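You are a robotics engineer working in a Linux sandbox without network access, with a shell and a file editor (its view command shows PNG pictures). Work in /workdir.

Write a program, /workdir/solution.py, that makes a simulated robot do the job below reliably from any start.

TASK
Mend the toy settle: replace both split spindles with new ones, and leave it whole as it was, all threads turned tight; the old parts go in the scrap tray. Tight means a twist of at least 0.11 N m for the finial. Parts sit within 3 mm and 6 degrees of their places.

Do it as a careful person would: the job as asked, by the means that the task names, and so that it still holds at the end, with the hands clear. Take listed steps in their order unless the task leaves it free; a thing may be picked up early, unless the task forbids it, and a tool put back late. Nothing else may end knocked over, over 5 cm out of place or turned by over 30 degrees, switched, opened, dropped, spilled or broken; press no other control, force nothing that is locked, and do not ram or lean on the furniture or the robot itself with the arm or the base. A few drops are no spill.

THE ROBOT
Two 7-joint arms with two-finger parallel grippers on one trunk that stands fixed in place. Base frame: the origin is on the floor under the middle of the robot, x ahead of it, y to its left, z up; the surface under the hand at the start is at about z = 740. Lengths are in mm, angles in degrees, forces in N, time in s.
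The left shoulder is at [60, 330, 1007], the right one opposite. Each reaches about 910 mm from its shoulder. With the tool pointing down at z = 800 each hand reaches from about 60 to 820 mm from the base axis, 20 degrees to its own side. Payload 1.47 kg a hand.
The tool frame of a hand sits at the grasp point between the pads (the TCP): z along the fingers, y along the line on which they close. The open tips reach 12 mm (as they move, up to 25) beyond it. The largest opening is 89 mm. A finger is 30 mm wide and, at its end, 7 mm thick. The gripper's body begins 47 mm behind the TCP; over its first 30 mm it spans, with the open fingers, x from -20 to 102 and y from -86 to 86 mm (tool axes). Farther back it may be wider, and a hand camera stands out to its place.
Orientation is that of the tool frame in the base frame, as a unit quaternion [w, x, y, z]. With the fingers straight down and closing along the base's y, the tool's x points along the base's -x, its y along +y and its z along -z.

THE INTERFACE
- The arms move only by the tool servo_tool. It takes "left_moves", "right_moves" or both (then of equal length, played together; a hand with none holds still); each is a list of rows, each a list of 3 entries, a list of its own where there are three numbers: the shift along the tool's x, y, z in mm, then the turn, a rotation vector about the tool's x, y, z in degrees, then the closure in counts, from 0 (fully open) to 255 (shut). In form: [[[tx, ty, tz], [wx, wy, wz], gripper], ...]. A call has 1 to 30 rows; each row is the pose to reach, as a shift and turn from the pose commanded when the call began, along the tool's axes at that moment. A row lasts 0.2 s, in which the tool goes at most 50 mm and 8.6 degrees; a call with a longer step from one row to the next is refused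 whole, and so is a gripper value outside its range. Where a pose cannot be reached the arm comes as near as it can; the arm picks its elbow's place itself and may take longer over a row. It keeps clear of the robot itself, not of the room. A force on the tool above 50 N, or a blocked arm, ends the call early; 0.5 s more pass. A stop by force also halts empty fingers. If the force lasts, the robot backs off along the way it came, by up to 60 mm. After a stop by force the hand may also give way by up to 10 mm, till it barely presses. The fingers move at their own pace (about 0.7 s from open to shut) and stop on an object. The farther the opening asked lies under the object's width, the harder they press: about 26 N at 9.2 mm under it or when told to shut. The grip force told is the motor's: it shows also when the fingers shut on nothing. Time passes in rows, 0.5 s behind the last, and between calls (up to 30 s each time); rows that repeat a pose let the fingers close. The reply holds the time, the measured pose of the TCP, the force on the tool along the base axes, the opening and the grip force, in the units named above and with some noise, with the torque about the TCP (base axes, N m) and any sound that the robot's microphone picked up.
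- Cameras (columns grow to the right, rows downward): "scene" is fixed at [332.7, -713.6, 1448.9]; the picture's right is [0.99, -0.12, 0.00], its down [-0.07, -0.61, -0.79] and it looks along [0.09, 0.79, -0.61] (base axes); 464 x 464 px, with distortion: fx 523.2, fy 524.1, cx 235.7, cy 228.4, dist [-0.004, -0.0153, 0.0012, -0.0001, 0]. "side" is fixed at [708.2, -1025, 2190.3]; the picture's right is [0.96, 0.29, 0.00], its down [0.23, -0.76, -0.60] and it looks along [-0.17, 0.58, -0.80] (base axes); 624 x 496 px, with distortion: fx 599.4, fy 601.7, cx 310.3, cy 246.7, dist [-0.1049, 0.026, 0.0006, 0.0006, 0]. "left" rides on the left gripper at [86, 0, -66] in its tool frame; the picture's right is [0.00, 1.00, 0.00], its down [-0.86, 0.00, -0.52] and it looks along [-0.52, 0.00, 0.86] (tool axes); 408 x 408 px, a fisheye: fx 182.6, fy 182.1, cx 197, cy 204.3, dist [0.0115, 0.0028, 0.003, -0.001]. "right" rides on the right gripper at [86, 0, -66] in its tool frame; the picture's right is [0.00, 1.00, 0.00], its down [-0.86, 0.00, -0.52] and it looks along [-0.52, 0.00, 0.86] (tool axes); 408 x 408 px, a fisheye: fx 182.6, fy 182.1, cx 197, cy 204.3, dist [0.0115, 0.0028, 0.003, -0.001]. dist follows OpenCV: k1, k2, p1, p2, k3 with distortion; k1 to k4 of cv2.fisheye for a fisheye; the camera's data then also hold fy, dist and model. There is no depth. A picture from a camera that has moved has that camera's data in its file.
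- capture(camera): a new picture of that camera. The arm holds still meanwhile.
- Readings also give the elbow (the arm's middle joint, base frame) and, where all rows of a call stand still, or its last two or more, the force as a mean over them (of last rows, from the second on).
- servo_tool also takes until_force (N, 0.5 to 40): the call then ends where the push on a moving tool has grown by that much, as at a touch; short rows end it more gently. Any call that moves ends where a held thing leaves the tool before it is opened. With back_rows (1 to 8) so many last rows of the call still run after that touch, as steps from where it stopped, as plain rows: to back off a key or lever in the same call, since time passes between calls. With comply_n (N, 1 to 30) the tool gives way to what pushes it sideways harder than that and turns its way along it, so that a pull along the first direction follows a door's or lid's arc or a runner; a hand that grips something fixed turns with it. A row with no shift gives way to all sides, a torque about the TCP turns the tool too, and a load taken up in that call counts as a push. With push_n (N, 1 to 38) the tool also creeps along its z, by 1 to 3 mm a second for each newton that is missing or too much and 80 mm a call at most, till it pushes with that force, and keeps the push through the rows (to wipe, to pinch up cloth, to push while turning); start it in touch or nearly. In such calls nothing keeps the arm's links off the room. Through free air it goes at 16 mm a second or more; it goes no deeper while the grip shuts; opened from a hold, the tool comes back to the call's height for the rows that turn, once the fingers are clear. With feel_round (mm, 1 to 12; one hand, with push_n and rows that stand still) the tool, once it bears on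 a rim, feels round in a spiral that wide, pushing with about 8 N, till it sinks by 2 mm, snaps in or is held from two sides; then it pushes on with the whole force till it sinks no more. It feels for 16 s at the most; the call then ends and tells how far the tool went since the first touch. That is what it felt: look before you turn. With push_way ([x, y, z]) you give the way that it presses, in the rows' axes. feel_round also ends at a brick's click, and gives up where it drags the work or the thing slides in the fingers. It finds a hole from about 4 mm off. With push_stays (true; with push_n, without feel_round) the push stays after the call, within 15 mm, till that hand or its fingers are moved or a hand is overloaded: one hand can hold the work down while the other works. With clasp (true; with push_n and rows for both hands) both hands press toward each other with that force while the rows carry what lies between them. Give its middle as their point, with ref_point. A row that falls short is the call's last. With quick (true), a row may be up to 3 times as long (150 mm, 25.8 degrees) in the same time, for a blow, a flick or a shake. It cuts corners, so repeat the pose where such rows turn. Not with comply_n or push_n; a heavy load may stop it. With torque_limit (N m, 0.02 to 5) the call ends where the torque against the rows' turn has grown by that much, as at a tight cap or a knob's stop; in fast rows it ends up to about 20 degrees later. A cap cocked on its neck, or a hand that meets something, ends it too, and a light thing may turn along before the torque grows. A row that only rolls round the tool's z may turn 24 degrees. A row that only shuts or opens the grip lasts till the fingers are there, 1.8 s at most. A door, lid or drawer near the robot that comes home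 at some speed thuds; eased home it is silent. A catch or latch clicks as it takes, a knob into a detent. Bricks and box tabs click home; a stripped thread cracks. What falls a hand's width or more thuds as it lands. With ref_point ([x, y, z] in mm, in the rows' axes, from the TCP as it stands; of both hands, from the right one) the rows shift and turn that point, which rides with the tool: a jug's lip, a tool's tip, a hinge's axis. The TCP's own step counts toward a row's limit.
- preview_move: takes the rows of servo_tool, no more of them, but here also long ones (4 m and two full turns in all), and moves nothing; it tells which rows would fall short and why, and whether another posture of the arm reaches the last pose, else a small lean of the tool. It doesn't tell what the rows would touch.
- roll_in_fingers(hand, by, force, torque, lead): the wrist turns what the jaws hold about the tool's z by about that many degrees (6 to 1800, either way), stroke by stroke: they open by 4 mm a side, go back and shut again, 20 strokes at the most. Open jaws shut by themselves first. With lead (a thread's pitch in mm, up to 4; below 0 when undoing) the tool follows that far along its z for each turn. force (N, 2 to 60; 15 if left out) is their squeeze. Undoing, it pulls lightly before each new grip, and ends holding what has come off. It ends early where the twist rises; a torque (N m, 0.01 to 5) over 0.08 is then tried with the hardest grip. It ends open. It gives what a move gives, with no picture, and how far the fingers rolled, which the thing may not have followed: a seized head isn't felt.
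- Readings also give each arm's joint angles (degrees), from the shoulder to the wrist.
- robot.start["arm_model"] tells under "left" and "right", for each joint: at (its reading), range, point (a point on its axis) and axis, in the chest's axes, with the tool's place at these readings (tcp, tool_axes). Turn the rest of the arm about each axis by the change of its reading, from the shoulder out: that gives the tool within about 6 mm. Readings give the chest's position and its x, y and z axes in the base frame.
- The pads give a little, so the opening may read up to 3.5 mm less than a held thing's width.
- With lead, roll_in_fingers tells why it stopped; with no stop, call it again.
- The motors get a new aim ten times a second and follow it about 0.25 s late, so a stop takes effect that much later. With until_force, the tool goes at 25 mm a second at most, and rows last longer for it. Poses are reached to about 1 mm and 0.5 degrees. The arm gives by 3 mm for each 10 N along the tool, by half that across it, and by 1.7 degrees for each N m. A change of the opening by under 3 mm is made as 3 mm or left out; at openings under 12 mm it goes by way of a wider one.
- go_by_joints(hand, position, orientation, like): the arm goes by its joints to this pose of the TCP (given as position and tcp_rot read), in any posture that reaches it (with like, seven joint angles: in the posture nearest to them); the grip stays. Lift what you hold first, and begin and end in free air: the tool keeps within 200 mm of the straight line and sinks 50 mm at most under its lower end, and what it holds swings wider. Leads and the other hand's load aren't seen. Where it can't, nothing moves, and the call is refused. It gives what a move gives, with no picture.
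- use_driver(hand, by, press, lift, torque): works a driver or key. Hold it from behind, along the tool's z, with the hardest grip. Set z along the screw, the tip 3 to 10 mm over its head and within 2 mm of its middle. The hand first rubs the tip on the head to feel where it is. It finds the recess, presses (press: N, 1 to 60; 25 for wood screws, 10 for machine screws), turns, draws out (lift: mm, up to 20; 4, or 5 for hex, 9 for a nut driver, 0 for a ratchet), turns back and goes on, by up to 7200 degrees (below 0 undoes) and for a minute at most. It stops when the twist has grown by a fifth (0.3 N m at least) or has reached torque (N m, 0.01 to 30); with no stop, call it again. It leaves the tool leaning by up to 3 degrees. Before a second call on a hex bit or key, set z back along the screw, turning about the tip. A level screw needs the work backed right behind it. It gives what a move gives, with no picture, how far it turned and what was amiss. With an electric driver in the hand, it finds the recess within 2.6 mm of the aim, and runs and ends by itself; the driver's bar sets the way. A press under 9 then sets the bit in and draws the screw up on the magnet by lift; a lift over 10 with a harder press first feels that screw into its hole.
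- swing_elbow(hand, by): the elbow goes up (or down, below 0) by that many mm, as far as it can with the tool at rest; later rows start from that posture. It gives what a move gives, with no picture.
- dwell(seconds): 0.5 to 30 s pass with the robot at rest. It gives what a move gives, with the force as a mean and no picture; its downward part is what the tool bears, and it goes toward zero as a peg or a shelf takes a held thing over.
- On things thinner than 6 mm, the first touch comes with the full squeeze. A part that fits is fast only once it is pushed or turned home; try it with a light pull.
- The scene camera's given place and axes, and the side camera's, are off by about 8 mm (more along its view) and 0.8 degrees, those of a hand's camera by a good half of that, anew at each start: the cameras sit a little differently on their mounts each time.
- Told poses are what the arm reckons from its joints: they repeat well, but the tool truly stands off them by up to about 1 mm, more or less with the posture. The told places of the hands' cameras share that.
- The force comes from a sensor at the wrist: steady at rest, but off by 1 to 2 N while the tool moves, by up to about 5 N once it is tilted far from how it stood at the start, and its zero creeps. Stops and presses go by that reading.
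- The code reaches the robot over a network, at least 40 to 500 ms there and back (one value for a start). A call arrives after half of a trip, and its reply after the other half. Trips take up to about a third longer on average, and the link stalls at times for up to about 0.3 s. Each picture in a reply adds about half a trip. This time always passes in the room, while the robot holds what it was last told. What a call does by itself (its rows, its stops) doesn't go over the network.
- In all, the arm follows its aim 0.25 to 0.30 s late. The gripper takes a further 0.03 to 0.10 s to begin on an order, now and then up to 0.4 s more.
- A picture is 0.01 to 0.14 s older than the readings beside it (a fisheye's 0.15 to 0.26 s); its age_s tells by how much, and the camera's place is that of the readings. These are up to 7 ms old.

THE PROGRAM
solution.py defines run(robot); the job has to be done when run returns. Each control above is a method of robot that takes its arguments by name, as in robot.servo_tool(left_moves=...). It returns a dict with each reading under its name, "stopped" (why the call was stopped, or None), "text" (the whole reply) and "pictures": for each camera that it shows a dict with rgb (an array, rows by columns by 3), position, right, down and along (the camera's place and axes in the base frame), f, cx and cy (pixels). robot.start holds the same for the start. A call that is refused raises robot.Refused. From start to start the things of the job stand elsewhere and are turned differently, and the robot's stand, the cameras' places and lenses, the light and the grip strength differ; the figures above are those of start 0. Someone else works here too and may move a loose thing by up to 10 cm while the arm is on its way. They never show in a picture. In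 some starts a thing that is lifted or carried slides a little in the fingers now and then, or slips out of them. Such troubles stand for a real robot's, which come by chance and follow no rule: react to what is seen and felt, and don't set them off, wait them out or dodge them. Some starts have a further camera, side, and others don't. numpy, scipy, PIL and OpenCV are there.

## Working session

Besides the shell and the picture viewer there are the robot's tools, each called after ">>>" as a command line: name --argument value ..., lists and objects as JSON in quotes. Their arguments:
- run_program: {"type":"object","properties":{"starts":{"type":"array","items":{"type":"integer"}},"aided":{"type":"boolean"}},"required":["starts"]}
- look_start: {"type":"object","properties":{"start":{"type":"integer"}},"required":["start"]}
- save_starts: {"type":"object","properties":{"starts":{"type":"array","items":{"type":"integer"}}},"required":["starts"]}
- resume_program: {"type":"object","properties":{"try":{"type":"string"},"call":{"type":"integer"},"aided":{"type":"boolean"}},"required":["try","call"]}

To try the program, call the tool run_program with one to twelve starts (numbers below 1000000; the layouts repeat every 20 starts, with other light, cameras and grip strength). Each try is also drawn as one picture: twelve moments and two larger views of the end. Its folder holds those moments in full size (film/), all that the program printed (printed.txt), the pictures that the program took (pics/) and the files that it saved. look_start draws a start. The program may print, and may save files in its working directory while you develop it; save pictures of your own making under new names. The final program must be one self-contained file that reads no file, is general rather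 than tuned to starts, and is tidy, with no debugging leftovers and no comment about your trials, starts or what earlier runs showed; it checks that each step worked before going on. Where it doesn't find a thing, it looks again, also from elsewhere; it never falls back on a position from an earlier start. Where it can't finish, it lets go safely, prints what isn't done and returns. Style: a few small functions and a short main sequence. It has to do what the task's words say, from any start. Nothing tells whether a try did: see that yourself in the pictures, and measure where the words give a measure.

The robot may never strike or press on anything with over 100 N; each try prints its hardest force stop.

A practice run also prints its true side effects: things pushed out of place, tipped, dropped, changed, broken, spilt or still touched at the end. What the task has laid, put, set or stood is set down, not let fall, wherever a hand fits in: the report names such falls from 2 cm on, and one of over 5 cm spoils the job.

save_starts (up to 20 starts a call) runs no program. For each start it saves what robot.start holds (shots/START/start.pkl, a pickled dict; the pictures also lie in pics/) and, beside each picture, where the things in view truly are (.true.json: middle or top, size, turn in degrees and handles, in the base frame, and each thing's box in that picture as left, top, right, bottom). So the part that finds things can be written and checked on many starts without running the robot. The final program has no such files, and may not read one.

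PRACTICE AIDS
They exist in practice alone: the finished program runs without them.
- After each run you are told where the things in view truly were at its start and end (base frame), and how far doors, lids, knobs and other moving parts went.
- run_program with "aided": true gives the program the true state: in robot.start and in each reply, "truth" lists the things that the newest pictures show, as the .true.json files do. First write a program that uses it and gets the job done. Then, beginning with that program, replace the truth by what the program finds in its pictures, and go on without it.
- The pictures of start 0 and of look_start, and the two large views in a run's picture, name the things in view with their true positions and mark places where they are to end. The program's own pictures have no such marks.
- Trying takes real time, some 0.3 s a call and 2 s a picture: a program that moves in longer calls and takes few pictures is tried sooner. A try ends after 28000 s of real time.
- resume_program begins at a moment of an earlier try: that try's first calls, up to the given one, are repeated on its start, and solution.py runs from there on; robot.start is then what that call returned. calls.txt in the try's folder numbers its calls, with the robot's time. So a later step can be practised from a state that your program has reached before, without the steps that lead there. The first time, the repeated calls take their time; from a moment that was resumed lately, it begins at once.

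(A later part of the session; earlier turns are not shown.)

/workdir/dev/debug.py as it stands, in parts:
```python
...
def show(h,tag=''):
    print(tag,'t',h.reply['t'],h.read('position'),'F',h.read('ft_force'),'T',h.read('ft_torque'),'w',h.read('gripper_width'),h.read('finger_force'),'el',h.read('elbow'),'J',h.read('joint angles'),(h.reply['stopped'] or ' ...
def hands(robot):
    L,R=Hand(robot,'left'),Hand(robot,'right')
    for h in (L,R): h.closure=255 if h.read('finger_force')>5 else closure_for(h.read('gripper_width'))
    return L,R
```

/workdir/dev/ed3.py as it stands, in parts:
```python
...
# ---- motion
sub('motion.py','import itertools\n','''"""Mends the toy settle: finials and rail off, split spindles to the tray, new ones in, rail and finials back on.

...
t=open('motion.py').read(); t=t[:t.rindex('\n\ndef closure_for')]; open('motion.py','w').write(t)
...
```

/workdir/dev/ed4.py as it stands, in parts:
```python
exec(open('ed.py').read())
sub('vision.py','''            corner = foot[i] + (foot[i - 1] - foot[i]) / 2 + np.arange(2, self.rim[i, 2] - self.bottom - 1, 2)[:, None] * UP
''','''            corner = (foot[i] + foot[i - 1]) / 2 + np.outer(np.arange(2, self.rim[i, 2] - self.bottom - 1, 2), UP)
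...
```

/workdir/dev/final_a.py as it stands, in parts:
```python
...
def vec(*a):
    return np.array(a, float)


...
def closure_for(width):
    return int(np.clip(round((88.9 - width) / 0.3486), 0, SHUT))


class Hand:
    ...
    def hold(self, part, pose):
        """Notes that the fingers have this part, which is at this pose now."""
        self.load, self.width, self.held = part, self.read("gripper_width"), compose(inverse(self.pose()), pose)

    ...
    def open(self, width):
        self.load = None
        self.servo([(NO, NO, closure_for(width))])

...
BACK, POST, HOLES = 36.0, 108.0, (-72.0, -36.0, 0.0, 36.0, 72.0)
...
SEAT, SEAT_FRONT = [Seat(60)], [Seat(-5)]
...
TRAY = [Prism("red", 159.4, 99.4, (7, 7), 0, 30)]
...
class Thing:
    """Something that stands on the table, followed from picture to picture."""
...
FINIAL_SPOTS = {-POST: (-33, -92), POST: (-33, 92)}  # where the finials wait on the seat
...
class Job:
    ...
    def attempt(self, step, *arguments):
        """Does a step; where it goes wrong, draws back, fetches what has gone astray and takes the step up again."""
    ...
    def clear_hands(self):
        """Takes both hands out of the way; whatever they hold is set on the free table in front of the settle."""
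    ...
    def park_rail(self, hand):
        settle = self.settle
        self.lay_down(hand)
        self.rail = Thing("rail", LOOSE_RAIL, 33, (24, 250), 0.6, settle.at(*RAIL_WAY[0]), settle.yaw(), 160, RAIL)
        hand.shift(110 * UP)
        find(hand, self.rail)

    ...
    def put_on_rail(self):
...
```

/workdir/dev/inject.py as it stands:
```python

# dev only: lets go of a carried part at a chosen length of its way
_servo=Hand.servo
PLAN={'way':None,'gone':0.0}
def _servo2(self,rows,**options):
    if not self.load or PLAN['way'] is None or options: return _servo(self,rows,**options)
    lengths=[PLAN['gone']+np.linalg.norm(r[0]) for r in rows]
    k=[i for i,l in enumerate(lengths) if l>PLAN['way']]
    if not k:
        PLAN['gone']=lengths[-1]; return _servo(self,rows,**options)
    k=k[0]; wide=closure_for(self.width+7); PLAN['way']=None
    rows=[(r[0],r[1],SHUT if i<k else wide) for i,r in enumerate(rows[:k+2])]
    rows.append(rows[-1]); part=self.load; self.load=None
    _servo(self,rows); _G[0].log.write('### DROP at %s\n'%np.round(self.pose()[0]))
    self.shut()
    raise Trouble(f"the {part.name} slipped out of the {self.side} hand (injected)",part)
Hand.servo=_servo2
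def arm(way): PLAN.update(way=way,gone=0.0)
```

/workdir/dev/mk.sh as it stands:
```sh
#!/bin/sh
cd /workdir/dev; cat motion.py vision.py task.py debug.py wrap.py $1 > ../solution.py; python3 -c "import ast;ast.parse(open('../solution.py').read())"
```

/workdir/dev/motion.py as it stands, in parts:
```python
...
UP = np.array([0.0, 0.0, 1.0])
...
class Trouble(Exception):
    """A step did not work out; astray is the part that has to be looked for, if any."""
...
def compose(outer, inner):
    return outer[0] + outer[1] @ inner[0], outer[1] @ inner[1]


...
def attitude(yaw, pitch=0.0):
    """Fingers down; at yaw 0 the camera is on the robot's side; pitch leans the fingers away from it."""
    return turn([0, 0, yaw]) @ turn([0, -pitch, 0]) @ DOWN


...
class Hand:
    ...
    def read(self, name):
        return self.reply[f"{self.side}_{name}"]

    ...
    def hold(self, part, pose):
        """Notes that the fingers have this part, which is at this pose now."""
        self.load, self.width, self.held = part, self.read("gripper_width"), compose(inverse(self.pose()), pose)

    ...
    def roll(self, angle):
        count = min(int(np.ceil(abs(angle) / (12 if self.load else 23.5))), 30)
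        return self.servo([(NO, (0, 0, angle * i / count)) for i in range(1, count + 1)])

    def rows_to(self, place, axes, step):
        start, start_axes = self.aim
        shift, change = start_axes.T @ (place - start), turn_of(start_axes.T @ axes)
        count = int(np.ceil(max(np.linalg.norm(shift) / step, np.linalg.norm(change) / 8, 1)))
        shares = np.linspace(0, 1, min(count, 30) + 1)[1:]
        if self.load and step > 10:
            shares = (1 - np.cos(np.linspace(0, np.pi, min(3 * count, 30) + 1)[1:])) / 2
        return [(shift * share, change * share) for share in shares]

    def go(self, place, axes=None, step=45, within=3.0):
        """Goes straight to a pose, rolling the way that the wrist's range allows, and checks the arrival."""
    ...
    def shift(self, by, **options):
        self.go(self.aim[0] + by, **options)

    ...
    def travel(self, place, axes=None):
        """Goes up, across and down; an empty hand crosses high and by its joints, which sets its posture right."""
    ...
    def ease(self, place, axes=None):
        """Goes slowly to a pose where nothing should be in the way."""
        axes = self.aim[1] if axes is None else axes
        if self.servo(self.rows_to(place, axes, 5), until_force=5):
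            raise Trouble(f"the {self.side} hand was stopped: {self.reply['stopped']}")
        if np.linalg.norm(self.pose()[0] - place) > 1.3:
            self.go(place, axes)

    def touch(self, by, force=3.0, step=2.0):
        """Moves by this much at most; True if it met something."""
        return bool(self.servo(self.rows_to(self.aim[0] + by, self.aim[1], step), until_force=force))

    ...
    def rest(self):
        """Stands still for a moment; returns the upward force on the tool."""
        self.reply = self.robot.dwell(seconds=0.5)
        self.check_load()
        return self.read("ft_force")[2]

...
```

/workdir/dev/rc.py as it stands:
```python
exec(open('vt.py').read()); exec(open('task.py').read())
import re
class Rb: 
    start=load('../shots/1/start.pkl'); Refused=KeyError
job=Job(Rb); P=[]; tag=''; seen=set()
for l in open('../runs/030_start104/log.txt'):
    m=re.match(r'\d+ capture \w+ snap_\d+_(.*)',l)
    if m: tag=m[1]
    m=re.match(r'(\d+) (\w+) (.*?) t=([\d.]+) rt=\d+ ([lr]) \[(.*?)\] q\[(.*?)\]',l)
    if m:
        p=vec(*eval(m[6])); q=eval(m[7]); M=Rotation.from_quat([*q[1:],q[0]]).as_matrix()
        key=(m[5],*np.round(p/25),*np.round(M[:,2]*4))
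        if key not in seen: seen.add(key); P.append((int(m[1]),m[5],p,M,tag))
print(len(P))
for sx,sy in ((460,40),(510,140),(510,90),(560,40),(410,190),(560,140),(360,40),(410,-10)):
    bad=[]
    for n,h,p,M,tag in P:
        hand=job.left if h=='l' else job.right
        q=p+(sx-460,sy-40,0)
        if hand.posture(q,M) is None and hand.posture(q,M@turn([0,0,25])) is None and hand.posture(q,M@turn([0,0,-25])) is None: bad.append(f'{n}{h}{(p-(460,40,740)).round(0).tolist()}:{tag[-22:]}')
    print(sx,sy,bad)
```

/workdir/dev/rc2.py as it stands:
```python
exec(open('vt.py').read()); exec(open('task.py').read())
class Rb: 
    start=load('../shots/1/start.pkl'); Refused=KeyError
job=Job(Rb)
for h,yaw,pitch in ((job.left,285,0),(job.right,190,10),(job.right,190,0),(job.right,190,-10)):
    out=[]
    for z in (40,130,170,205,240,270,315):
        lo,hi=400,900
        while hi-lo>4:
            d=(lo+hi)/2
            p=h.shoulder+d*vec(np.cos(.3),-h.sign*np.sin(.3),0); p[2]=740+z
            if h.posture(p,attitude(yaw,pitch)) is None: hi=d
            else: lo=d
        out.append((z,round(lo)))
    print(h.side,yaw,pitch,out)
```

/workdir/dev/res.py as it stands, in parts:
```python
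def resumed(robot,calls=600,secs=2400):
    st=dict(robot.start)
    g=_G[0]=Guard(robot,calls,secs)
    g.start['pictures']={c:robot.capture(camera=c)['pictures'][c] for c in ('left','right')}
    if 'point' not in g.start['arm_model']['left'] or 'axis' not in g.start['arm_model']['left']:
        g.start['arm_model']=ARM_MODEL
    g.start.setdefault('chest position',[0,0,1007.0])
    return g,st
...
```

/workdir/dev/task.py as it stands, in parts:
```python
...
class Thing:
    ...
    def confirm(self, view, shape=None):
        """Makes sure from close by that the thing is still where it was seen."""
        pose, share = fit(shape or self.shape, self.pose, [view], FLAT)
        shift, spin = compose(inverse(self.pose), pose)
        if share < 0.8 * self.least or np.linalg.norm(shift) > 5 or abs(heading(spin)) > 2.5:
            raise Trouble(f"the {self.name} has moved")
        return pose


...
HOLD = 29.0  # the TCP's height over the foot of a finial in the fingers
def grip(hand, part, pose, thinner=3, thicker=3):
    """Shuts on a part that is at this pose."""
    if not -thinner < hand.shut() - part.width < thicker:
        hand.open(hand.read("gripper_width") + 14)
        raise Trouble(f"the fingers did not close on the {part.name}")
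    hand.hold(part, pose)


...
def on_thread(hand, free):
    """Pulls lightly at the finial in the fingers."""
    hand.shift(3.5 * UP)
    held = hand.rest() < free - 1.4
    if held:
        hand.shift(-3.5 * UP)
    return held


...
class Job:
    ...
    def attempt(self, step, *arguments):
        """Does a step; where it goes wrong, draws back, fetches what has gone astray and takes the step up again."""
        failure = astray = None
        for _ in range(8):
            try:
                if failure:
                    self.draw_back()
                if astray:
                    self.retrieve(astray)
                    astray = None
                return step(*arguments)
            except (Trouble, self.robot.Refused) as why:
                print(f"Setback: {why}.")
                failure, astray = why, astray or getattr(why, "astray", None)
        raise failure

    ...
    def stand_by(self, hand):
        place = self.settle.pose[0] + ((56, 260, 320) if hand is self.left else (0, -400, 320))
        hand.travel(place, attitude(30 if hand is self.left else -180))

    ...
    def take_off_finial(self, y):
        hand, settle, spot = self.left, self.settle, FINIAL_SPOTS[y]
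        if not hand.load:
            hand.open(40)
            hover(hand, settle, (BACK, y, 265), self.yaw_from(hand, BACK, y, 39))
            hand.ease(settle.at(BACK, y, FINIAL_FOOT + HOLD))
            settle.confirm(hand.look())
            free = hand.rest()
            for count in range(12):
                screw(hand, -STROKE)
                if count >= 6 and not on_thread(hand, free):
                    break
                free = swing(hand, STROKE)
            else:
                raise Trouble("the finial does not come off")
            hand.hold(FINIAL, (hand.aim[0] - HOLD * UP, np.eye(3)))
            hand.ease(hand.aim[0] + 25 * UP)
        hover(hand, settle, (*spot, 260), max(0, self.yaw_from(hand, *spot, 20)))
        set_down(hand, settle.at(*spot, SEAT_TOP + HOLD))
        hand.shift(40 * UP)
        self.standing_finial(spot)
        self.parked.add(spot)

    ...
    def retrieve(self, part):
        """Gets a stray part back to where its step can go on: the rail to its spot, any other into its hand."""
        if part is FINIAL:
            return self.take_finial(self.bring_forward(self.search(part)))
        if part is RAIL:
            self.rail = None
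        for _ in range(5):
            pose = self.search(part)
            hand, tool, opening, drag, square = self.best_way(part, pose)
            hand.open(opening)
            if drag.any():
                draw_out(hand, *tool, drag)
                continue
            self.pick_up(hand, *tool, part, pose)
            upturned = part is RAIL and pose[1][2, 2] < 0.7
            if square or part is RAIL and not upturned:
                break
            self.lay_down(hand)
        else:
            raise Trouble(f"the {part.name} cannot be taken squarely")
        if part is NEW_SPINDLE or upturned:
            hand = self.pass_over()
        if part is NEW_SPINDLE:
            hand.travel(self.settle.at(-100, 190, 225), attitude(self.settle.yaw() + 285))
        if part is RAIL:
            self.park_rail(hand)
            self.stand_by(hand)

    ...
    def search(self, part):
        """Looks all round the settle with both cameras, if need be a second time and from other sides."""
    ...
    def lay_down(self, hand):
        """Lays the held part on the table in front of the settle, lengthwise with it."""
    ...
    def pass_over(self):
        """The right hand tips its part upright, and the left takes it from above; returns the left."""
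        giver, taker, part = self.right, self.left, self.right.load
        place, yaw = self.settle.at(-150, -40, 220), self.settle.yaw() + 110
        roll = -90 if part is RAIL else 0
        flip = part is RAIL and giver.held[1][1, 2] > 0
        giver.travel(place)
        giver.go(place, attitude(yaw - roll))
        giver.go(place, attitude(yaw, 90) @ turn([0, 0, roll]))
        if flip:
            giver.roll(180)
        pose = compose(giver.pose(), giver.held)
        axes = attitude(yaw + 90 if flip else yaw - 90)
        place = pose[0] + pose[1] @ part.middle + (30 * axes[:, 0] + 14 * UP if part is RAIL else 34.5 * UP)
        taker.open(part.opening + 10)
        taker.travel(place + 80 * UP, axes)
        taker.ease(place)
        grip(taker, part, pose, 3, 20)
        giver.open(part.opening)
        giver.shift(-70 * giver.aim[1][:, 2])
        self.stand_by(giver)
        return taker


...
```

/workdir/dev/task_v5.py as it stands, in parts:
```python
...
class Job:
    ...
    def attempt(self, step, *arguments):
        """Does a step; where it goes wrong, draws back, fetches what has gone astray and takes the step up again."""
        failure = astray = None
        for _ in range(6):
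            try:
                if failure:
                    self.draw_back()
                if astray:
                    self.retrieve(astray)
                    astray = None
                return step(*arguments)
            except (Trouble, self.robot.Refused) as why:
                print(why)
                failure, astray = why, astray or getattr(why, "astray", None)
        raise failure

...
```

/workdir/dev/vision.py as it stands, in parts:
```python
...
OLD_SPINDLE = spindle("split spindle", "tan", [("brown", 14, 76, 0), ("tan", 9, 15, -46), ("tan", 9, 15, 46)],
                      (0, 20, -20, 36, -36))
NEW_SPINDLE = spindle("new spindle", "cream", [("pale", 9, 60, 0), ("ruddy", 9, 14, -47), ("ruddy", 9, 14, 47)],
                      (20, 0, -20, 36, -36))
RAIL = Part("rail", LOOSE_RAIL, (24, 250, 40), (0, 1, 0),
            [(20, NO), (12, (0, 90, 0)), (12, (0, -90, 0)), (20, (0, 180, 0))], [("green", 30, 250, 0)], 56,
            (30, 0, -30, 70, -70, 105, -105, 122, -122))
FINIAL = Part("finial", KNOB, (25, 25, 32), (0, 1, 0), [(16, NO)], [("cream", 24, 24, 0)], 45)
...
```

```bash
cd /workdir/runs/035_start147 && python3 -c "
from PIL import Image, ImageDraw
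n=['218_left','261_left','318_left','322_left','339_right','389_left','393_left','398_left','406_right','554_left','558_left','563_left']
W=Image.new('RGB',(340*4,340*3))
for i,k in enumerate(n):
    im=Image.open('pics/%s.png'%k).convert('RGB').resize((340,340)); ImageDraw.Draw(im).text((4,4),k,fill='yellow'); W.paste(im,(340*(i%4),340*(i//4)))
W.save('/workdir/v/b.png')"; sed -n 258,385p calls.txt | awk '{printf "%s:%s:%s ", $1,int($2),substr($4,1,3)}'
```

```text
258:495:ser 259:496:ser 260:498:ser 261:500:ser 262:502:ser 263:505:ser 264:506:ser 265:507:ser 266:508:ser 267:509:ser 268:512:ser 269:516:go_ 270:517:ser 271:520:go_ 272:521:ser 273:522:dwe 274:522:cap 275:525:ser 276:526:ser 277:527:dwe 278:528:cap 279:530:ser 280:532:dwe 281:532:cap 282:534:ser 283:535:dwe 284:535:cap 285:537:ser 286:539:dwe 287:539:cap 288:541:ser 289:547:go_ 290:548:ser 291:552:go_ 292:553:ser 293:554:dwe 294:554:cap 295:557:ser 296:558:dwe 297:558:cap 298:561:ser 299:562:dwe 300:562:cap 301:564:ser 302:565:dwe 303:565:cap 304:567:ser 305:570:go_ 306:571:ser 307:585:ser 308:588:go_ 309:589:ser 310:597:ser 311:598:ser 312:604:ser 313:606:ser 314:607:ser 315:612:ser 316:613:ser 317:615:ser 318:617:ser 319:623:ser 320:627:ser 321:628:ser 322:634:go_ 323:635:ser 324:638:ser 325:640:ser 326:642:ser 327:643:ser 328:644:ser 329:646:ser 330:650:go_ 331:651:ser 332:652:ser 333:656:ser 334:658:ser 335:661:ser 336:666:ser 337:668:ser 338:669:ser 339:671:dwe 340:671:cap 341:673:ser 342:674:ser 343:676:dwe 344:676:cap 345:678:ser 346:679:go_ 347:680:ser 348:681:dwe 349:681:cap 350:685:go_ 351:686:ser 352:687:ser 353:688:ser 354:690:go_ 355:692:ser 356:693:dwe 357:693:cap 358:694:ser 359:697:go_ 360:698:ser 361:700:dwe 362:700:cap 363:703:ser 364:704:ser 365:706:ser 366:709:ser 367:713:ser 368:714:ser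 369:717:ser 370:718:dwe 371:718:cap 372:721:ser 373:722:dwe 374:722:cap 375:724:ser 376:725:ser 377:729:ser 378:730:ser 379:733:ser 380:734:ser 381:735:dwe 382:736:cap 383:737:ser 384:738:ser 385:741:go_ 
```

View /workdir/v/b.png

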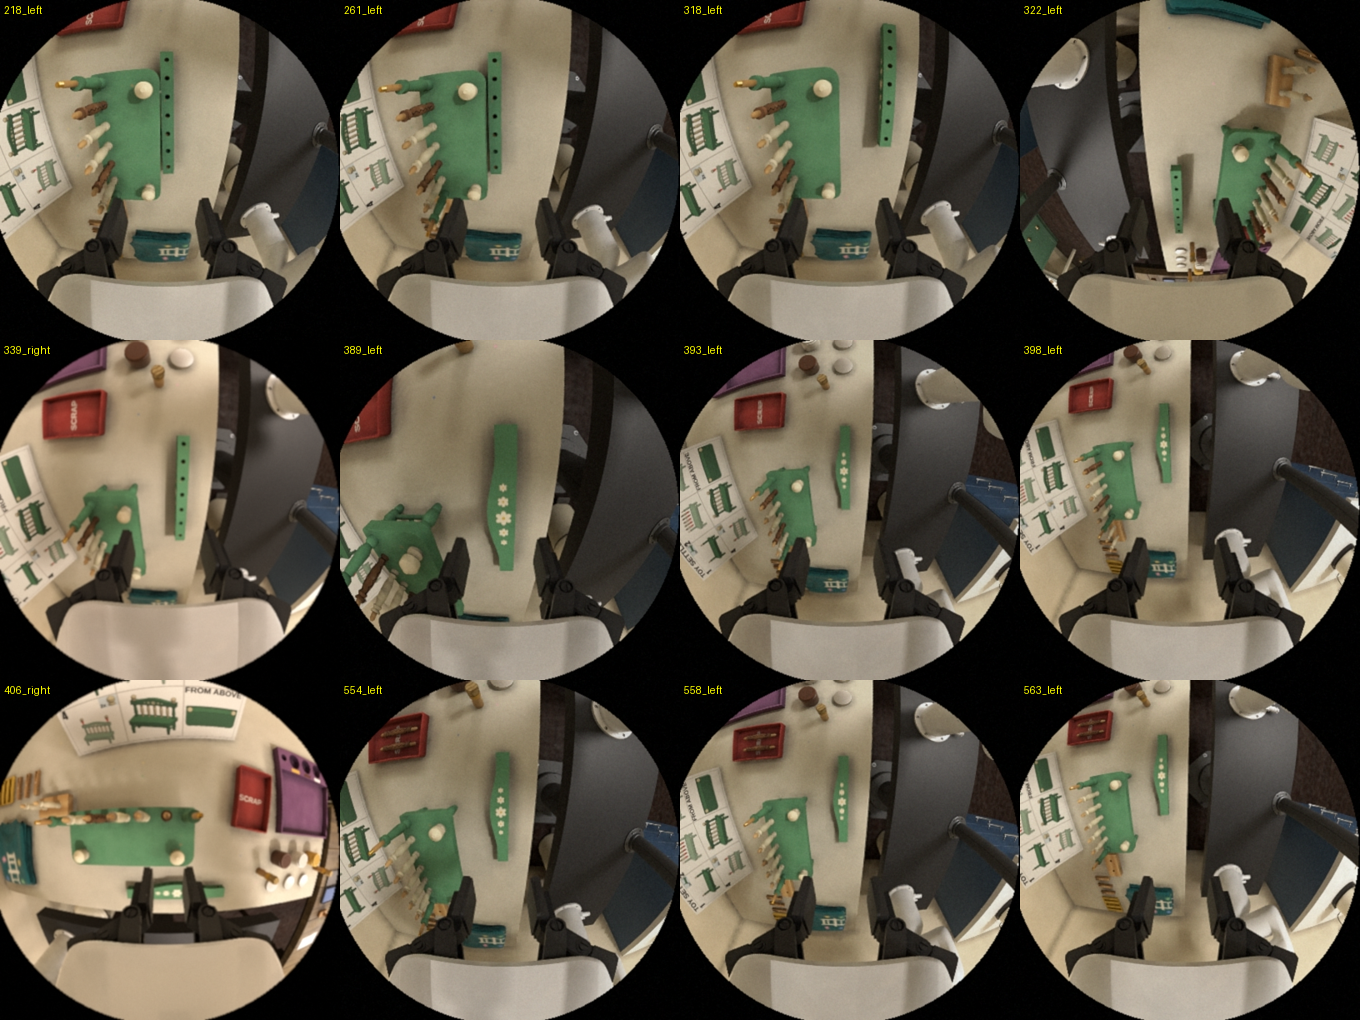

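```bash
cd /workdir/runs/035_start158 && python3 -c "
from PIL import Image, ImageDraw
n=['376_left','431_left','482_left','536_left','594_left','604_right']
W=Image.new('RGB',(408*3,408*2))
for i,k in enumerate(n):
    im=Image.open('pics/%s.png'%k).convert('RGB'); ImageDraw.Draw(im).text((4,4),k,fill='yellow'); W.paste(im,(408*(i%3),408*(i//3)))
W.save('/workdir/v/b.png')"; sed -n 345,600p calls.txt | awk '{d=$2-p; p=$2; k=substr($4,1,1); if(k=="c") printf "%s:C ",$1; else if (k!="d") printf "%s:%s%.0f ", $1,k,d}'; cd ..; grep -c "park_rail.find" 030_start1*/log.txt | tr '\n' ' '
```

```text
345:C 346:s3 348:C 349:s1 350:g3 351:s1 352:s6 353:g2 354:s1 355:s9 356:s1 357:s6 358:s1 359:s2 360:s4 361:s1 362:s2 363:s1 364:s1 365:s1 366:g2 367:s1 368:g3 369:s1 371:C 372:s2 373:s1 375:C 376:s3 378:C 379:s2 381:C 382:s2 384:C 385:s2 386:g6 387:s1 388:g4 389:s1 391:C 392:s2 394:C 395:s2 397:C 398:s2 400:C 401:s2 402:g3 403:s1 404:s7 405:s2 406:s3 407:s1 408:s10 409:s1 410:s3 411:s1 412:s1 413:g4 414:s1 415:s1 416:s1 417:g3 418:s1 420:C 421:s2 422:s1 424:C 425:s3 427:C 428:s2 430:C 431:s2 433:C 434:s2 435:g6 436:s1 437:g4 438:s1 440:C 441:s2 443:C 444:s2 446:C 447:s3 449:C 450:s2 451:g3 452:s2 453:s7 454:s2 455:s3 456:s1 457:s9 458:s3 459:s4 460:s4 461:s1 462:s1 463:s3 464:s2 465:g4 466:s1 467:s1 468:s1 469:g3 470:s1 472:C 473:s2 474:s2 476:C 477:s3 479:C 480:s2 482:C 483:s2 485:C 486:s2 487:g6 488:s1 489:g4 490:s1 492:C 493:s2 495:C 496:s2 498:C 499:s3 501:C 502:s1 503:g3 504:s1 505:s6 506:g4 507:s1 508:s9 509:s6 510:s2 511:s2 512:s6 513:s4 514:s3 515:s4 516:s5 517:s1 518:s1 519:s1 520:s1 521:s3 522:g4 523:s1 524:g3 525:s1 527:C 528:s2 529:s1 531:C 532:s3 534:C 535:s2 537:C 538:s2 540:C 541:s2 542:g6 543:s1 544:g4 545:s1 547:C 548:s2 550:C 551:s2 553:C 554:s3 556:C 557:s2 558:g3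 559:s1 560:s5 561:g3 562:s2 563:s9 564:s6 565:s1 566:s2 567:s6 568:s3 569:s1 570:s4 571:s1 572:s7 573:s1 574:s1 575:g2 576:s1 577:s2 578:s4 579:s6 580:s1 581:s1 582:s1 583:g2 584:s1 585:s1 586:s1 587:s1 588:s1 589:s1 590:s1 030_start100/log.txt:1 030_start101/log.txt:1 030_start102/log.txt:1 030_start103/log.txt:2 030_start104/log.txt:1 030_start105/log.txt:1 030_start106/log.txt:1 030_start107/log.txt:2 030_start108/log.txt:1 030_start109/log.txt:1 030_start110/log.txt:1 030_start111/log.txt:1 
```

View /workdir/v/b.png

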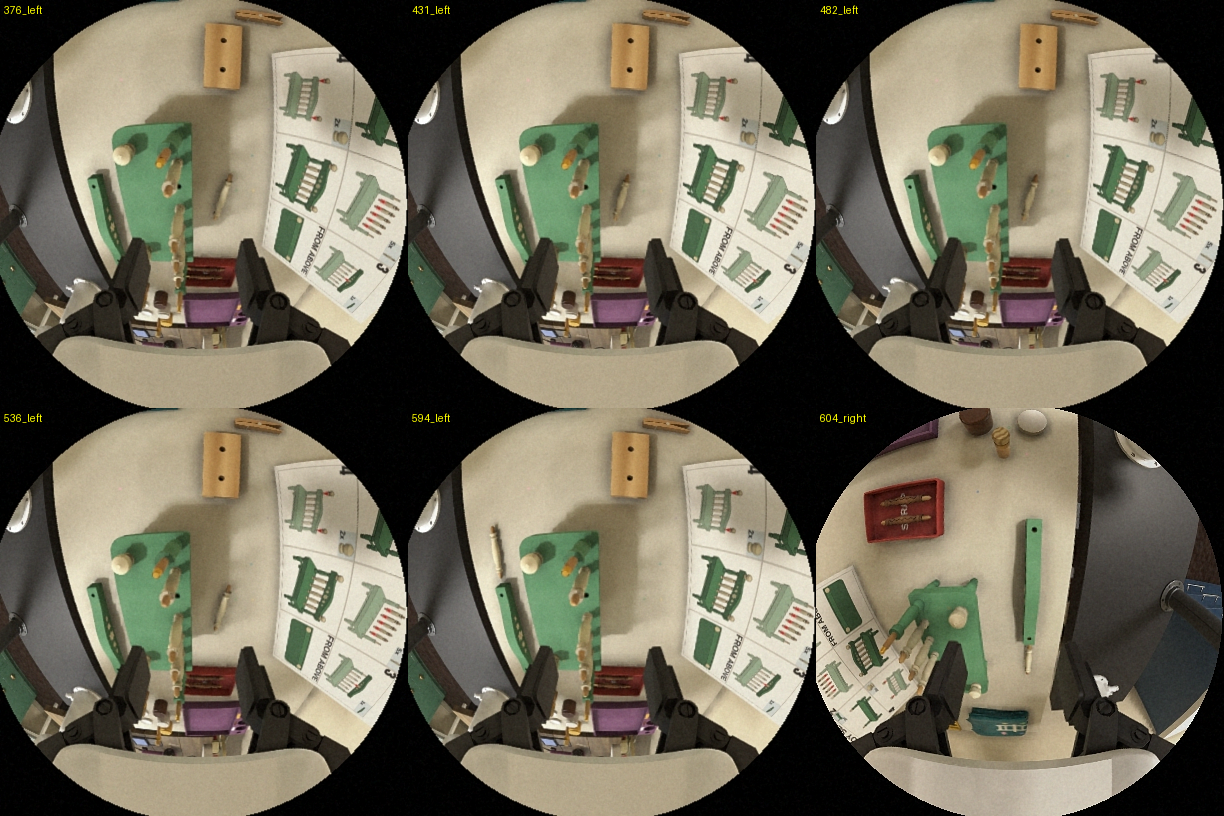

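```bash
cd /workdir/dev && cat > q1.py <<'EOF'

def run(robot):
    g,st=resumed(robot)
    L,R=hands(g)
    print(st['text'][:300].replace('\n',' | ') if st.get('stopped') else 'not stopped')
    show(L,'L'); show(R,'R')
    print([ (t['name'],t['centre'],t['yaw'],t['tilt']) for t in g.dwell(seconds=0.5)['truth'] if t['name']=='cream spindle' and abs(t['centre'][2]-867)>3])
EOF
sh mk.sh "res.py q1.py"; sed -n 556,595p ../runs/035_start158/calls.txt | tr '\n' ';'
```

```text
556 1020.0 s capture;557 1021.5 s servo_tool;558 1024.6 s go_by_joints;559 1025.6 s servo_tool;560 1031.0 s servo_tool;561 1034.1 s go_by_joints;562 1036.1 s servo_tool;563 1045.2 s servo_tool;564 1051.0 s servo_tool;565 1052.3 s servo_tool;566 1053.9 s servo_tool;567 1059.5 s servo_tool;568 1062.6 s servo_tool;569 1064.0 s servo_tool;570 1067.6 s servo_tool;571 1068.9 s servo_tool;572 1075.7 s servo_tool;573 1076.8 s servo_tool;574 1078.0 s servo_tool;575 1080.1 s go_by_joints;576 1081.0 s servo_tool;577 1083.4 s servo_tool;578 1087.1 s servo_tool;579 1092.9 s servo_tool;580 1094.2 s servo_tool;581 1095.6 s servo_tool;582 1096.6 s servo_tool;583 1098.5 s go_by_joints;584 1099.5 s servo_tool;585 1100.7 s servo_tool;586 1101.6 s servo_tool;587 1102.8 s servo_tool;588 1103.8 s servo_tool;589 1104.9 s servo_tool;590 1105.9 s servo_tool;
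```

>>> resume_program --try "035_start158" --call 579 --aided true

```text
start 158: the program ran to its end; ended at 1095 s after 3 calls; force stops 0; side effects: ws spindle4 is still touched; picture: runs/039_start158/film.png
truly, at the start (base frame, mm): toy settle seat middle [410.0, 90.0, 841.0], turned -90.0 degrees; cream spindle middle [446.0, 162.0, 867.0], turned -90.0 degrees; cream spindle middle [513.0, 346.0, 805.0], turned -91.0 degrees; cream spindle middle [446.0, 90.0, 867.0], turned -90.0 degrees; cream spindle middle [446.0, 54.0, 867.0], turned -90.0 degrees; cream spindle middle [512.0, 296.0, 805.0], turned -91.0 degrees; crest rail middle [446.0, 90.0, 928.0], turned -90.0 degrees; finial middle [446.0, 198.0, 950.0], turned -90.0 degrees; finial middle [446.0, -18.0, 950.0], turned -90.0 degrees; split spindle middle [446.0, 126.0, 867.0], turned -90.0 degrees; split spindle middle [446.0, 18.0, 867.0], turned -90.0 degrees; scrap top [498.0, -167.0, 745.0], turned -94.0 degrees
truly, at the end (base frame, mm): toy settle seat middle [411.0, 89.0, 841.0], turned -90.0 degrees; cream spindle middle [447.0, 161.0, 867.0], turned -90.0 degrees; cream spindle middle [447.0, 17.0, 867.0], turned -90.0 degrees; cream spindle middle [447.0, 89.0, 867.0], turned -92.0 degrees; cream spindle middle [447.0, 53.0, 867.0], turned -90.0 degrees; cream spindle middle [251.0, 84.0, 1054.0], turned -13.0 degrees; crest rail middle [267.0, -9.0, 760.0], turned -90.0 degrees; finial middle [379.0, 181.0, 844.0], turned 103.0 degrees; finial middle [380.0, -3.0, 844.0], turned 127.0 degrees; split spindle middle [495.0, -151.0, 753.0], turned -94.0 degrees; split spindle middle [492.0, -187.0, 753.0], turned -95.0 degrees; scrap top [498.0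, -167.0, 745.0], turned -94.0 degrees; stubby wax brush middle [315.0, -250.0, 783.0], turned -90.0 degrees; scrap tray middle [498.0, -167.0, 755.0], turned -94.0 degrees
not stopped
L t 1092.9 [256.3, 67.4, 1076.4] F [-2.0, 6.1, 15.1] T [0.15, -0.03, 0.01] w 61.1 6.9 el [2.3, 409.0, 1288.2] J [53.5, -29.4, -0.2, 126.4, -0.1, 82.9, -106.8] 
R t 1092.9 [262.5, 47.7, 1050.6] F [1.5, -6.2, -13.4] T [-0.47, -0.16, -0.07] w 14.5 27.9 el [61.0, -378.9, 1300.8] J [59.6, -17.1, -28.9, 151.1, 92.9, 75.1, 43.1] 
[('cream spindle', [251.0, 84.0, 1054.0], -13.0, 100)]
```

```bash
cd /workdir/dev && cp task.py task_v7.py && cp motion.py motion_v7.py && cp vision.py vision_v7.py && python3 - <<'EOF'
def sub(f,a,b):
    s=open(f).read(); assert s.count(a)==1,(f,a,s.count(a)); open(f,'w').write(s.replace(a,b))
import re
allsrc={f:open(f).read() for f in ('motion.py','vision.py','task.py')}
def where(a): 
    return [f for f,s in allsrc.items() if a in s][0]
def ed(a,b): sub(where(a),a,b)

ed('''            shares = (1 - np.cos(np.linspace(0, np.pi, min(3 * count, 30) + 1)[1:])) / 2
''','''            shares = (1 - np.cos(np.linspace(0, np.pi, min(3 * count, 30) + 1)[1:])) / 2
            shares *= 160 / max(np.linalg.norm(change), 160)  # the most that such rows can turn
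''')
ed('''            raise Trouble(f"the {self.name} has moved")
''','''            raise Trouble(f"the {self.name} has moved", self.part)
''')
ed('''    """Pulls lightly at the finial in the fingers."""
    hand.shift(3.5 * UP)
    held = hand.rest() < free - 1.4
    if held:
        hand.shift(-3.5 * UP)
    return held
''','''    """Lifts the finial in the fingers clear, weighing it on the way; if the settle hangs on it, it is set back."""
    start = hand.aim[0]
    for lift in (3.5, 8, 14, 28):
        hand.go(start + lift * UP, step=5)
        if hand.rest() < free - 2:
            hand.touch(start - hand.aim[0], force=8, step=5)
            return True
    return False
''')
ed('''            hand.hold(FINIAL, (hand.aim[0] - HOLD * UP, np.eye(3)))
            hand.ease(hand.aim[0] + 25 * UP)
''','''            hand.hold(FINIAL, (hand.aim[0] - HOLD * UP, np.eye(3)))
''')
ed('''        for _ in range(8):
            try:
                if failure:''','''        for _ in range(12):
            try:
                if failure:''')
ed('''        for _ in range(5):
            pose = self.search(part)''','''        for _ in range(6):
            pose = self.search(part)''')
ed('''            upturned = part is RAIL and pose[1][2, 2] < 0.7
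            if square or part is RAIL and not upturned:
                break
            self.lay_down(hand)
        else:
            raise Trouble(f"the {part.name} cannot be taken squarely")
        if part is NEW_SPINDLE or upturned:
            hand = self.pass_over()
''','''            if square and part is OLD_SPINDLE:
                return
            tipped = np.digitize(-pose[1][2, 2], (-0.7, 0.7))  # quarter turns from upright
            if square and tipped:
                hand, tipped = self.pass_over(), tipped - 1
            if not tipped:
                break
            self.lay_down(hand)
        else:
            raise Trouble(f"the {part.name} cannot be taken squarely")
''')
ed('''        """The right hand tips its part upright, and the left takes it from above; returns the left."""''',
   '''        """The right hand tips its part by a quarter turn, and the left takes it from above; returns the left."""''')
ed('''        pose = compose(giver.pose(), giver.held)
        axes = attitude(yaw + 90 if flip else yaw - 90)
        place = pose[0] + pose[1] @ part.middle + (30 * axes[:, 0] + 14 * UP if part is RAIL else 34.5 * UP)
        taker.open(part.opening + 10)
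        taker.travel(place + 80 * UP, axes)
        taker.ease(place)
        grip(taker, part, pose, 3, 20)
        giver.open(part.opening)
        giver.shift(-70 * giver.aim[1][:, 2])
        self.stand_by(giver)
        return taker
''','''        try:
            self.take_over(attitude(yaw + 90 if flip else yaw - 90))
        except Trouble:
            taker.shift(80 * UP)
            self.stand_by(taker)
            if flip:
                giver.roll(-180)
            giver.go(place, attitude(yaw - roll))
            raise
        giver.open(part.opening)
        giver.shift(-70 * giver.aim[1][:, 2])
        self.stand_by(giver)
        return taker

    def take_over(self, axes):
        """The left hand comes down wide open over what the right holds, and shuts on it."""
        hand, part, pose = self.left, self.right.load, compose(self.right.pose(), self.right.held)
        place = pose[0] + pose[1] @ part.middle + (30 * axes[:, 0] + 14 * UP if part is RAIL else 34.5 * UP)
        hand.open(66)
        hand.travel(place + 80 * UP, axes)
        hand.ease(place)
        grip(hand, part, pose, 3, 20)
''')
EOF
cat motion.py vision.py task.py | awk 'length>120' ; wc -l rc.py rc2.py slips2.py ho.py; sed -n 1,45p ho.py | cut -c1-220; sed -n '/^class View/,/^def /p' vision.py | head -30
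```

```text
  21 rc.py
  15 rc2.py
  12 slips2.py
   8 ho.py
  56 total
exec(open('vt.py').read())
class R: start=load('../shots/0/start.pkl')
L,Rt=Hand(R,'left'),Hand(R,'right')
f=lambda q: None if q is None else q.round(0).astype(int).tolist()
for seat in ((410,40),(510,140),(410,140),(510,40)):
    p=vec(*seat,740)+(-150,0,190)
    print(seat,[f(Rt.posture(p,attitude(110,a))) for a in (0,30,60,90)])
    print('     ',[f(L.posture(p+(0,0,20),attitude(y))) for y in (20,200)])
class View:
    """One picture of a hand's camera, with its colours told relative to the table's."""

    def __init__(self, hand, picture):
        self.hand, self.picture = hand, picture
        self.tool = hand.pose()[0], told_frame(picture)[1] @ hand.camera[1].T
        rgb = picture["rgb"].astype(np.float32)
        self.rgb = rgb / table_colour(rgb)
        smooth = cv2.GaussianBlur(self.rgb, (0, 0), 0.7) + 0.02
        red, blue = np.log(smooth[..., 0] / smooth[..., 1]), np.log(smooth[..., 2] / smooth[..., 1])
        light = smooth.mean(axis=2)
        broad = cv2.morphologyEx(light, cv2.MORPH_OPEN, cv2.getStructuringElement(cv2.MORPH_ELLIPSE, (27, 27)))
        self.paints = {name: mask.astype(np.float32) for name, mask in {
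            "green": (red < -0.2) & (blue < -0.04) & (blue > 1.3 * red) & (light > 0.12),
            "red": (red > 0.55) & (blue > -0.3) & (light > 0.1),
            "wood": (red > 0.11) & (red < 0.5) & (blue < -0.2) & (blue > -0.7) & (light > 0.3),
            "tan": (red > 0.11) & (red < 0.45) & (blue < -0.12) & (light > 0.15),
            "brown": (red > 0.2) & (red < 0.45) & (blue < -0.12) & (light > 0.15) & (light < 0.62),
            "cream": (red > -0.1) & (red < 0.11) & (blue > -0.3) & (light > 0.45) & (light > 1.15 * broad)}.items()}
        self.paints["bare"] = 1 - self.paints["green"]

    def frame(self):
        return compose(compose(self.tool, self.hand.camera), (self.hand.mount[:3], turn(self.hand.mount[3:])))

    def pixels(self, points):
        p, (eye, axes) = self.picture, self.frame()
        x, y, z = np.moveaxis((points - eye) @ axes, -1, 0)
        radius = np.hypot(x, y) + 1e-9
        angle = np.arctan2(radius, z)
        scale = angle * np.polyval([*p["dist"][3::-1], 1], angle ** 2) / radius
```

```bash
cd /workdir/dev && cat > failover.py <<'EOF'

# dev only: the first hand-over is broken off half way down
_take_over=Job.take_over
FAILS={'over':0}
def _take_over2(self,axes):
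    if not FAILS['over']: return _take_over(self,axes)
    FAILS['over']-=1
    ease=self.left.ease
    def half(place,axes=None):
        ease(place+40*UP); raise Trouble('hand-over stopped (injected)')
    self.left.ease=half
    try: _take_over(self,axes)
    finally: del self.left.ease
Job.take_over=_take_over2
EOF
cat > q2.py <<'EOF'

def run(robot):
    global SETTLE
    g,st=resumed(robot,900,3000)
    job=Job(g)
    for h in job.hands: h.closure=closure_for(h.read('gripper_width'))
    settle=job.settle; settle.shape=SEAT; settle.pose=(vec(461,40,740),np.eye(3)); settle.span=160
    job.tray=Thing("scrap tray", TRAY, 30, (160, 100), 0.62, vec(558,-253,0), -7)
    job.parked={FINIAL_SPOTS[-POST],FINIAL_SPOTS[POST]}
    job.clear_hands()
    whole=SETTLE; SETTLE=SEAT
    for h in (job.right,job.left):
        job.attempt(calibrate,h,settle); job.stand_by(h)
    SETTLE=whole
    FAILS['over']=1
    todo=[1]
    def step():
        if todo: todo.pop(); raise Trouble('test',RAIL)
        job.put_on_rail()
    job.attempt(step)
    print('done',g._n)
EOF
sh mk.sh "res.py failover.py q2.py"
```

```text
(no output)
```

>>> resume_program --try "035_start147" --call 268

```text
start 147: the program ran to its end; ended at 1305 s after 420 calls; force stops 0; side effects: none; picture: runs/040_start147/film.png
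truly, at the start (base frame, mm): toy settle seat middle [460.0, 40.0, 841.0], turned -90.0 degrees; cream spindle middle [496.0, 112.0, 867.0], turned -90.0 degrees; cream spindle middle [540.0, 295.0, 805.0], turned -90.0 degrees; cream spindle middle [496.0, 40.0, 867.0], turned -90.0 degrees; cream spindle middle [496.0, 4.0, 867.0], turned -90.0 degrees; cream spindle middle [540.0, 245.0, 805.0], turned -90.0 degrees; crest rail middle [496.0, 40.0, 928.0], turned -90.0 degrees; finial middle [496.0, 148.0, 950.0], turned -90.0 degrees; finial middle [496.0, -68.0, 950.0], turned -90.0 degrees; split spindle middle [496.0, 76.0, 867.0], turned -90.0 degrees; split spindle middle [496.0, -32.0, 867.0], turned -90.0 degrees; scrap top [558.0, -253.0, 745.0], turned -97.0 degrees; spindle block middle [540.0, 270.0, 753.0], turned -90.0 degrees; stubby wax brush middle [365.0, -300.0, 783.0], turned -90.0 degrees
truly, at the end (base frame, mm): toy settle seat middle [461.0, 40.0, 841.0], turned -89.0 degrees; cream spindle middle [496.0, 112.0, 867.0], turned -90.0 degrees; cream spindle middle [497.0, 41.0, 867.0], turned -89.0 degrees; cream spindle middle [497.0, 5.0, 867.0], turned -89.0 degrees; cream spindle middle [540.0, 245.0, 805.0], turned -90.0 degrees; crest rail middle [497.0, 40.0, 928.0], turned -90.0 degrees; finial middle [428.0, 132.0, 844.0], turned 101.0 degrees; finial middle [428.0, -51.0, 844.0], turned 129.0 degrees; split spindle middle [496.0, 77.0, 867.0], turned -89.0 degrees; split spindle middle [497.0, -31.0, 867.0], turned -89.0 degrees; scrap top [558.0, -253.0, 745.0], turned -97.0 degrees; stubby wax brush middle [365.0, -300.0, 783.0], turned -90.0 degrees; brown wax pot middle [405.0, -360.0, 766.0], turned -90.0 degrees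; white wax pot middle [405.0, -440.0, 766.0], turned -90.0 degrees; yellow wax pot middle [405.0, -520.0, 766.0], turned -90.0 degrees; wax pot lid middle [320.0, -360.0, 746.0], turned -90.0 degrees
   (trouble t=572.5 call 43: test in attempt.step)
Setback: test.
   seen rail [-139. -101.   27.] yaw 1 slope 3 up -0.12 None
   grip right True [ 0. 30. 18.] lean [ 0.  0. -0.] yaw -90 call 83
   (trouble t=691.2 call 100: hand-over stopped (injected) in pass_over.take_over.half)
Setback: hand-over stopped (injected).
   seen rail [-144.   59.   26.] yaw 1 slope 3 up -0.14 None
   grip right True [-0. 30. 18.] lean [ 0. -0.  0.] yaw -90 call 154
   (trouble t=923.5 call 217: the rail has moved in put_on_rail.take_rail.confirm)
Setback: the rail has moved.
   seen rail [-142.  -99.   12.] yaw 1 slope -0 up -0.00 None
   grip right True [ 0. 30. 18.] lean [ 0. -0.  0.] yaw -90 call 260
   (trouble t=1115.0 call 313: the rail slipped out of the left hand in go.servo.check_load)
Setback: the rail slipped out of the left hand.
   seen rail [-81. -29.  20.] yaw 1 slope 0 up 1.00 None
   grip right False [  -0. -122.   18.] lean [ 0. -0.  0.] yaw -90 call 357
   (trouble t=1274.3 call 401: the rail does not go down in attempt.step.put_on_rail)
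Setback: the rail does not go down.
done 418
```

```bash
cd /workdir/dev && cat > q3.py <<'EOF'

# dev only: injected faults
import zlib as _z
_on_thread=on_thread
BLIND={'n':0}
def on_thread(hand,free):
    BLIND['n']+=1
    if BLIND['n'] not in (3,5): return _on_thread(hand,free)
    rest=hand.rest; seen=[]
    def blind():
        f=rest(); seen.append(round(f-free,1))
        return free if len(seen)==1 else f
    hand.rest=blind
    try: r=_on_thread(hand,free)
    finally: del hand.rest
    print('   blind pull',BLIND['n'],seen,r); return r
def _armed(name,nth,way):
    f=getattr(Job,name); count=[0]
    def g(self,*a):
        count[0]+=1
        if count[0]==nth: arm(way)
        try: return f(self,*a)
        finally: arm(None)
    setattr(Job,name,g)
_run3=run
def run(robot):
    rng=np.random.default_rng(_z.crc32(robot.start['pictures']['left']['rgb'].tobytes()))
    kind=rng.choice(['spindle','spindle','railoff','railon'])
    way=float(rng.uniform(90,320) if kind=='spindle' else rng.uniform(40,260))
    FAILS['over']=int(rng.random()<0.4)
    print('inject',kind,round(way),FAILS)
    _armed({'spindle':'fit_spindle','railoff':'take_off_rail','railon':'put_on_rail'}[kind],1,way)
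    _run3(robot)
EOF
sh mk.sh "inject.py failover.py q3.py"
```

```text
(no output)
```

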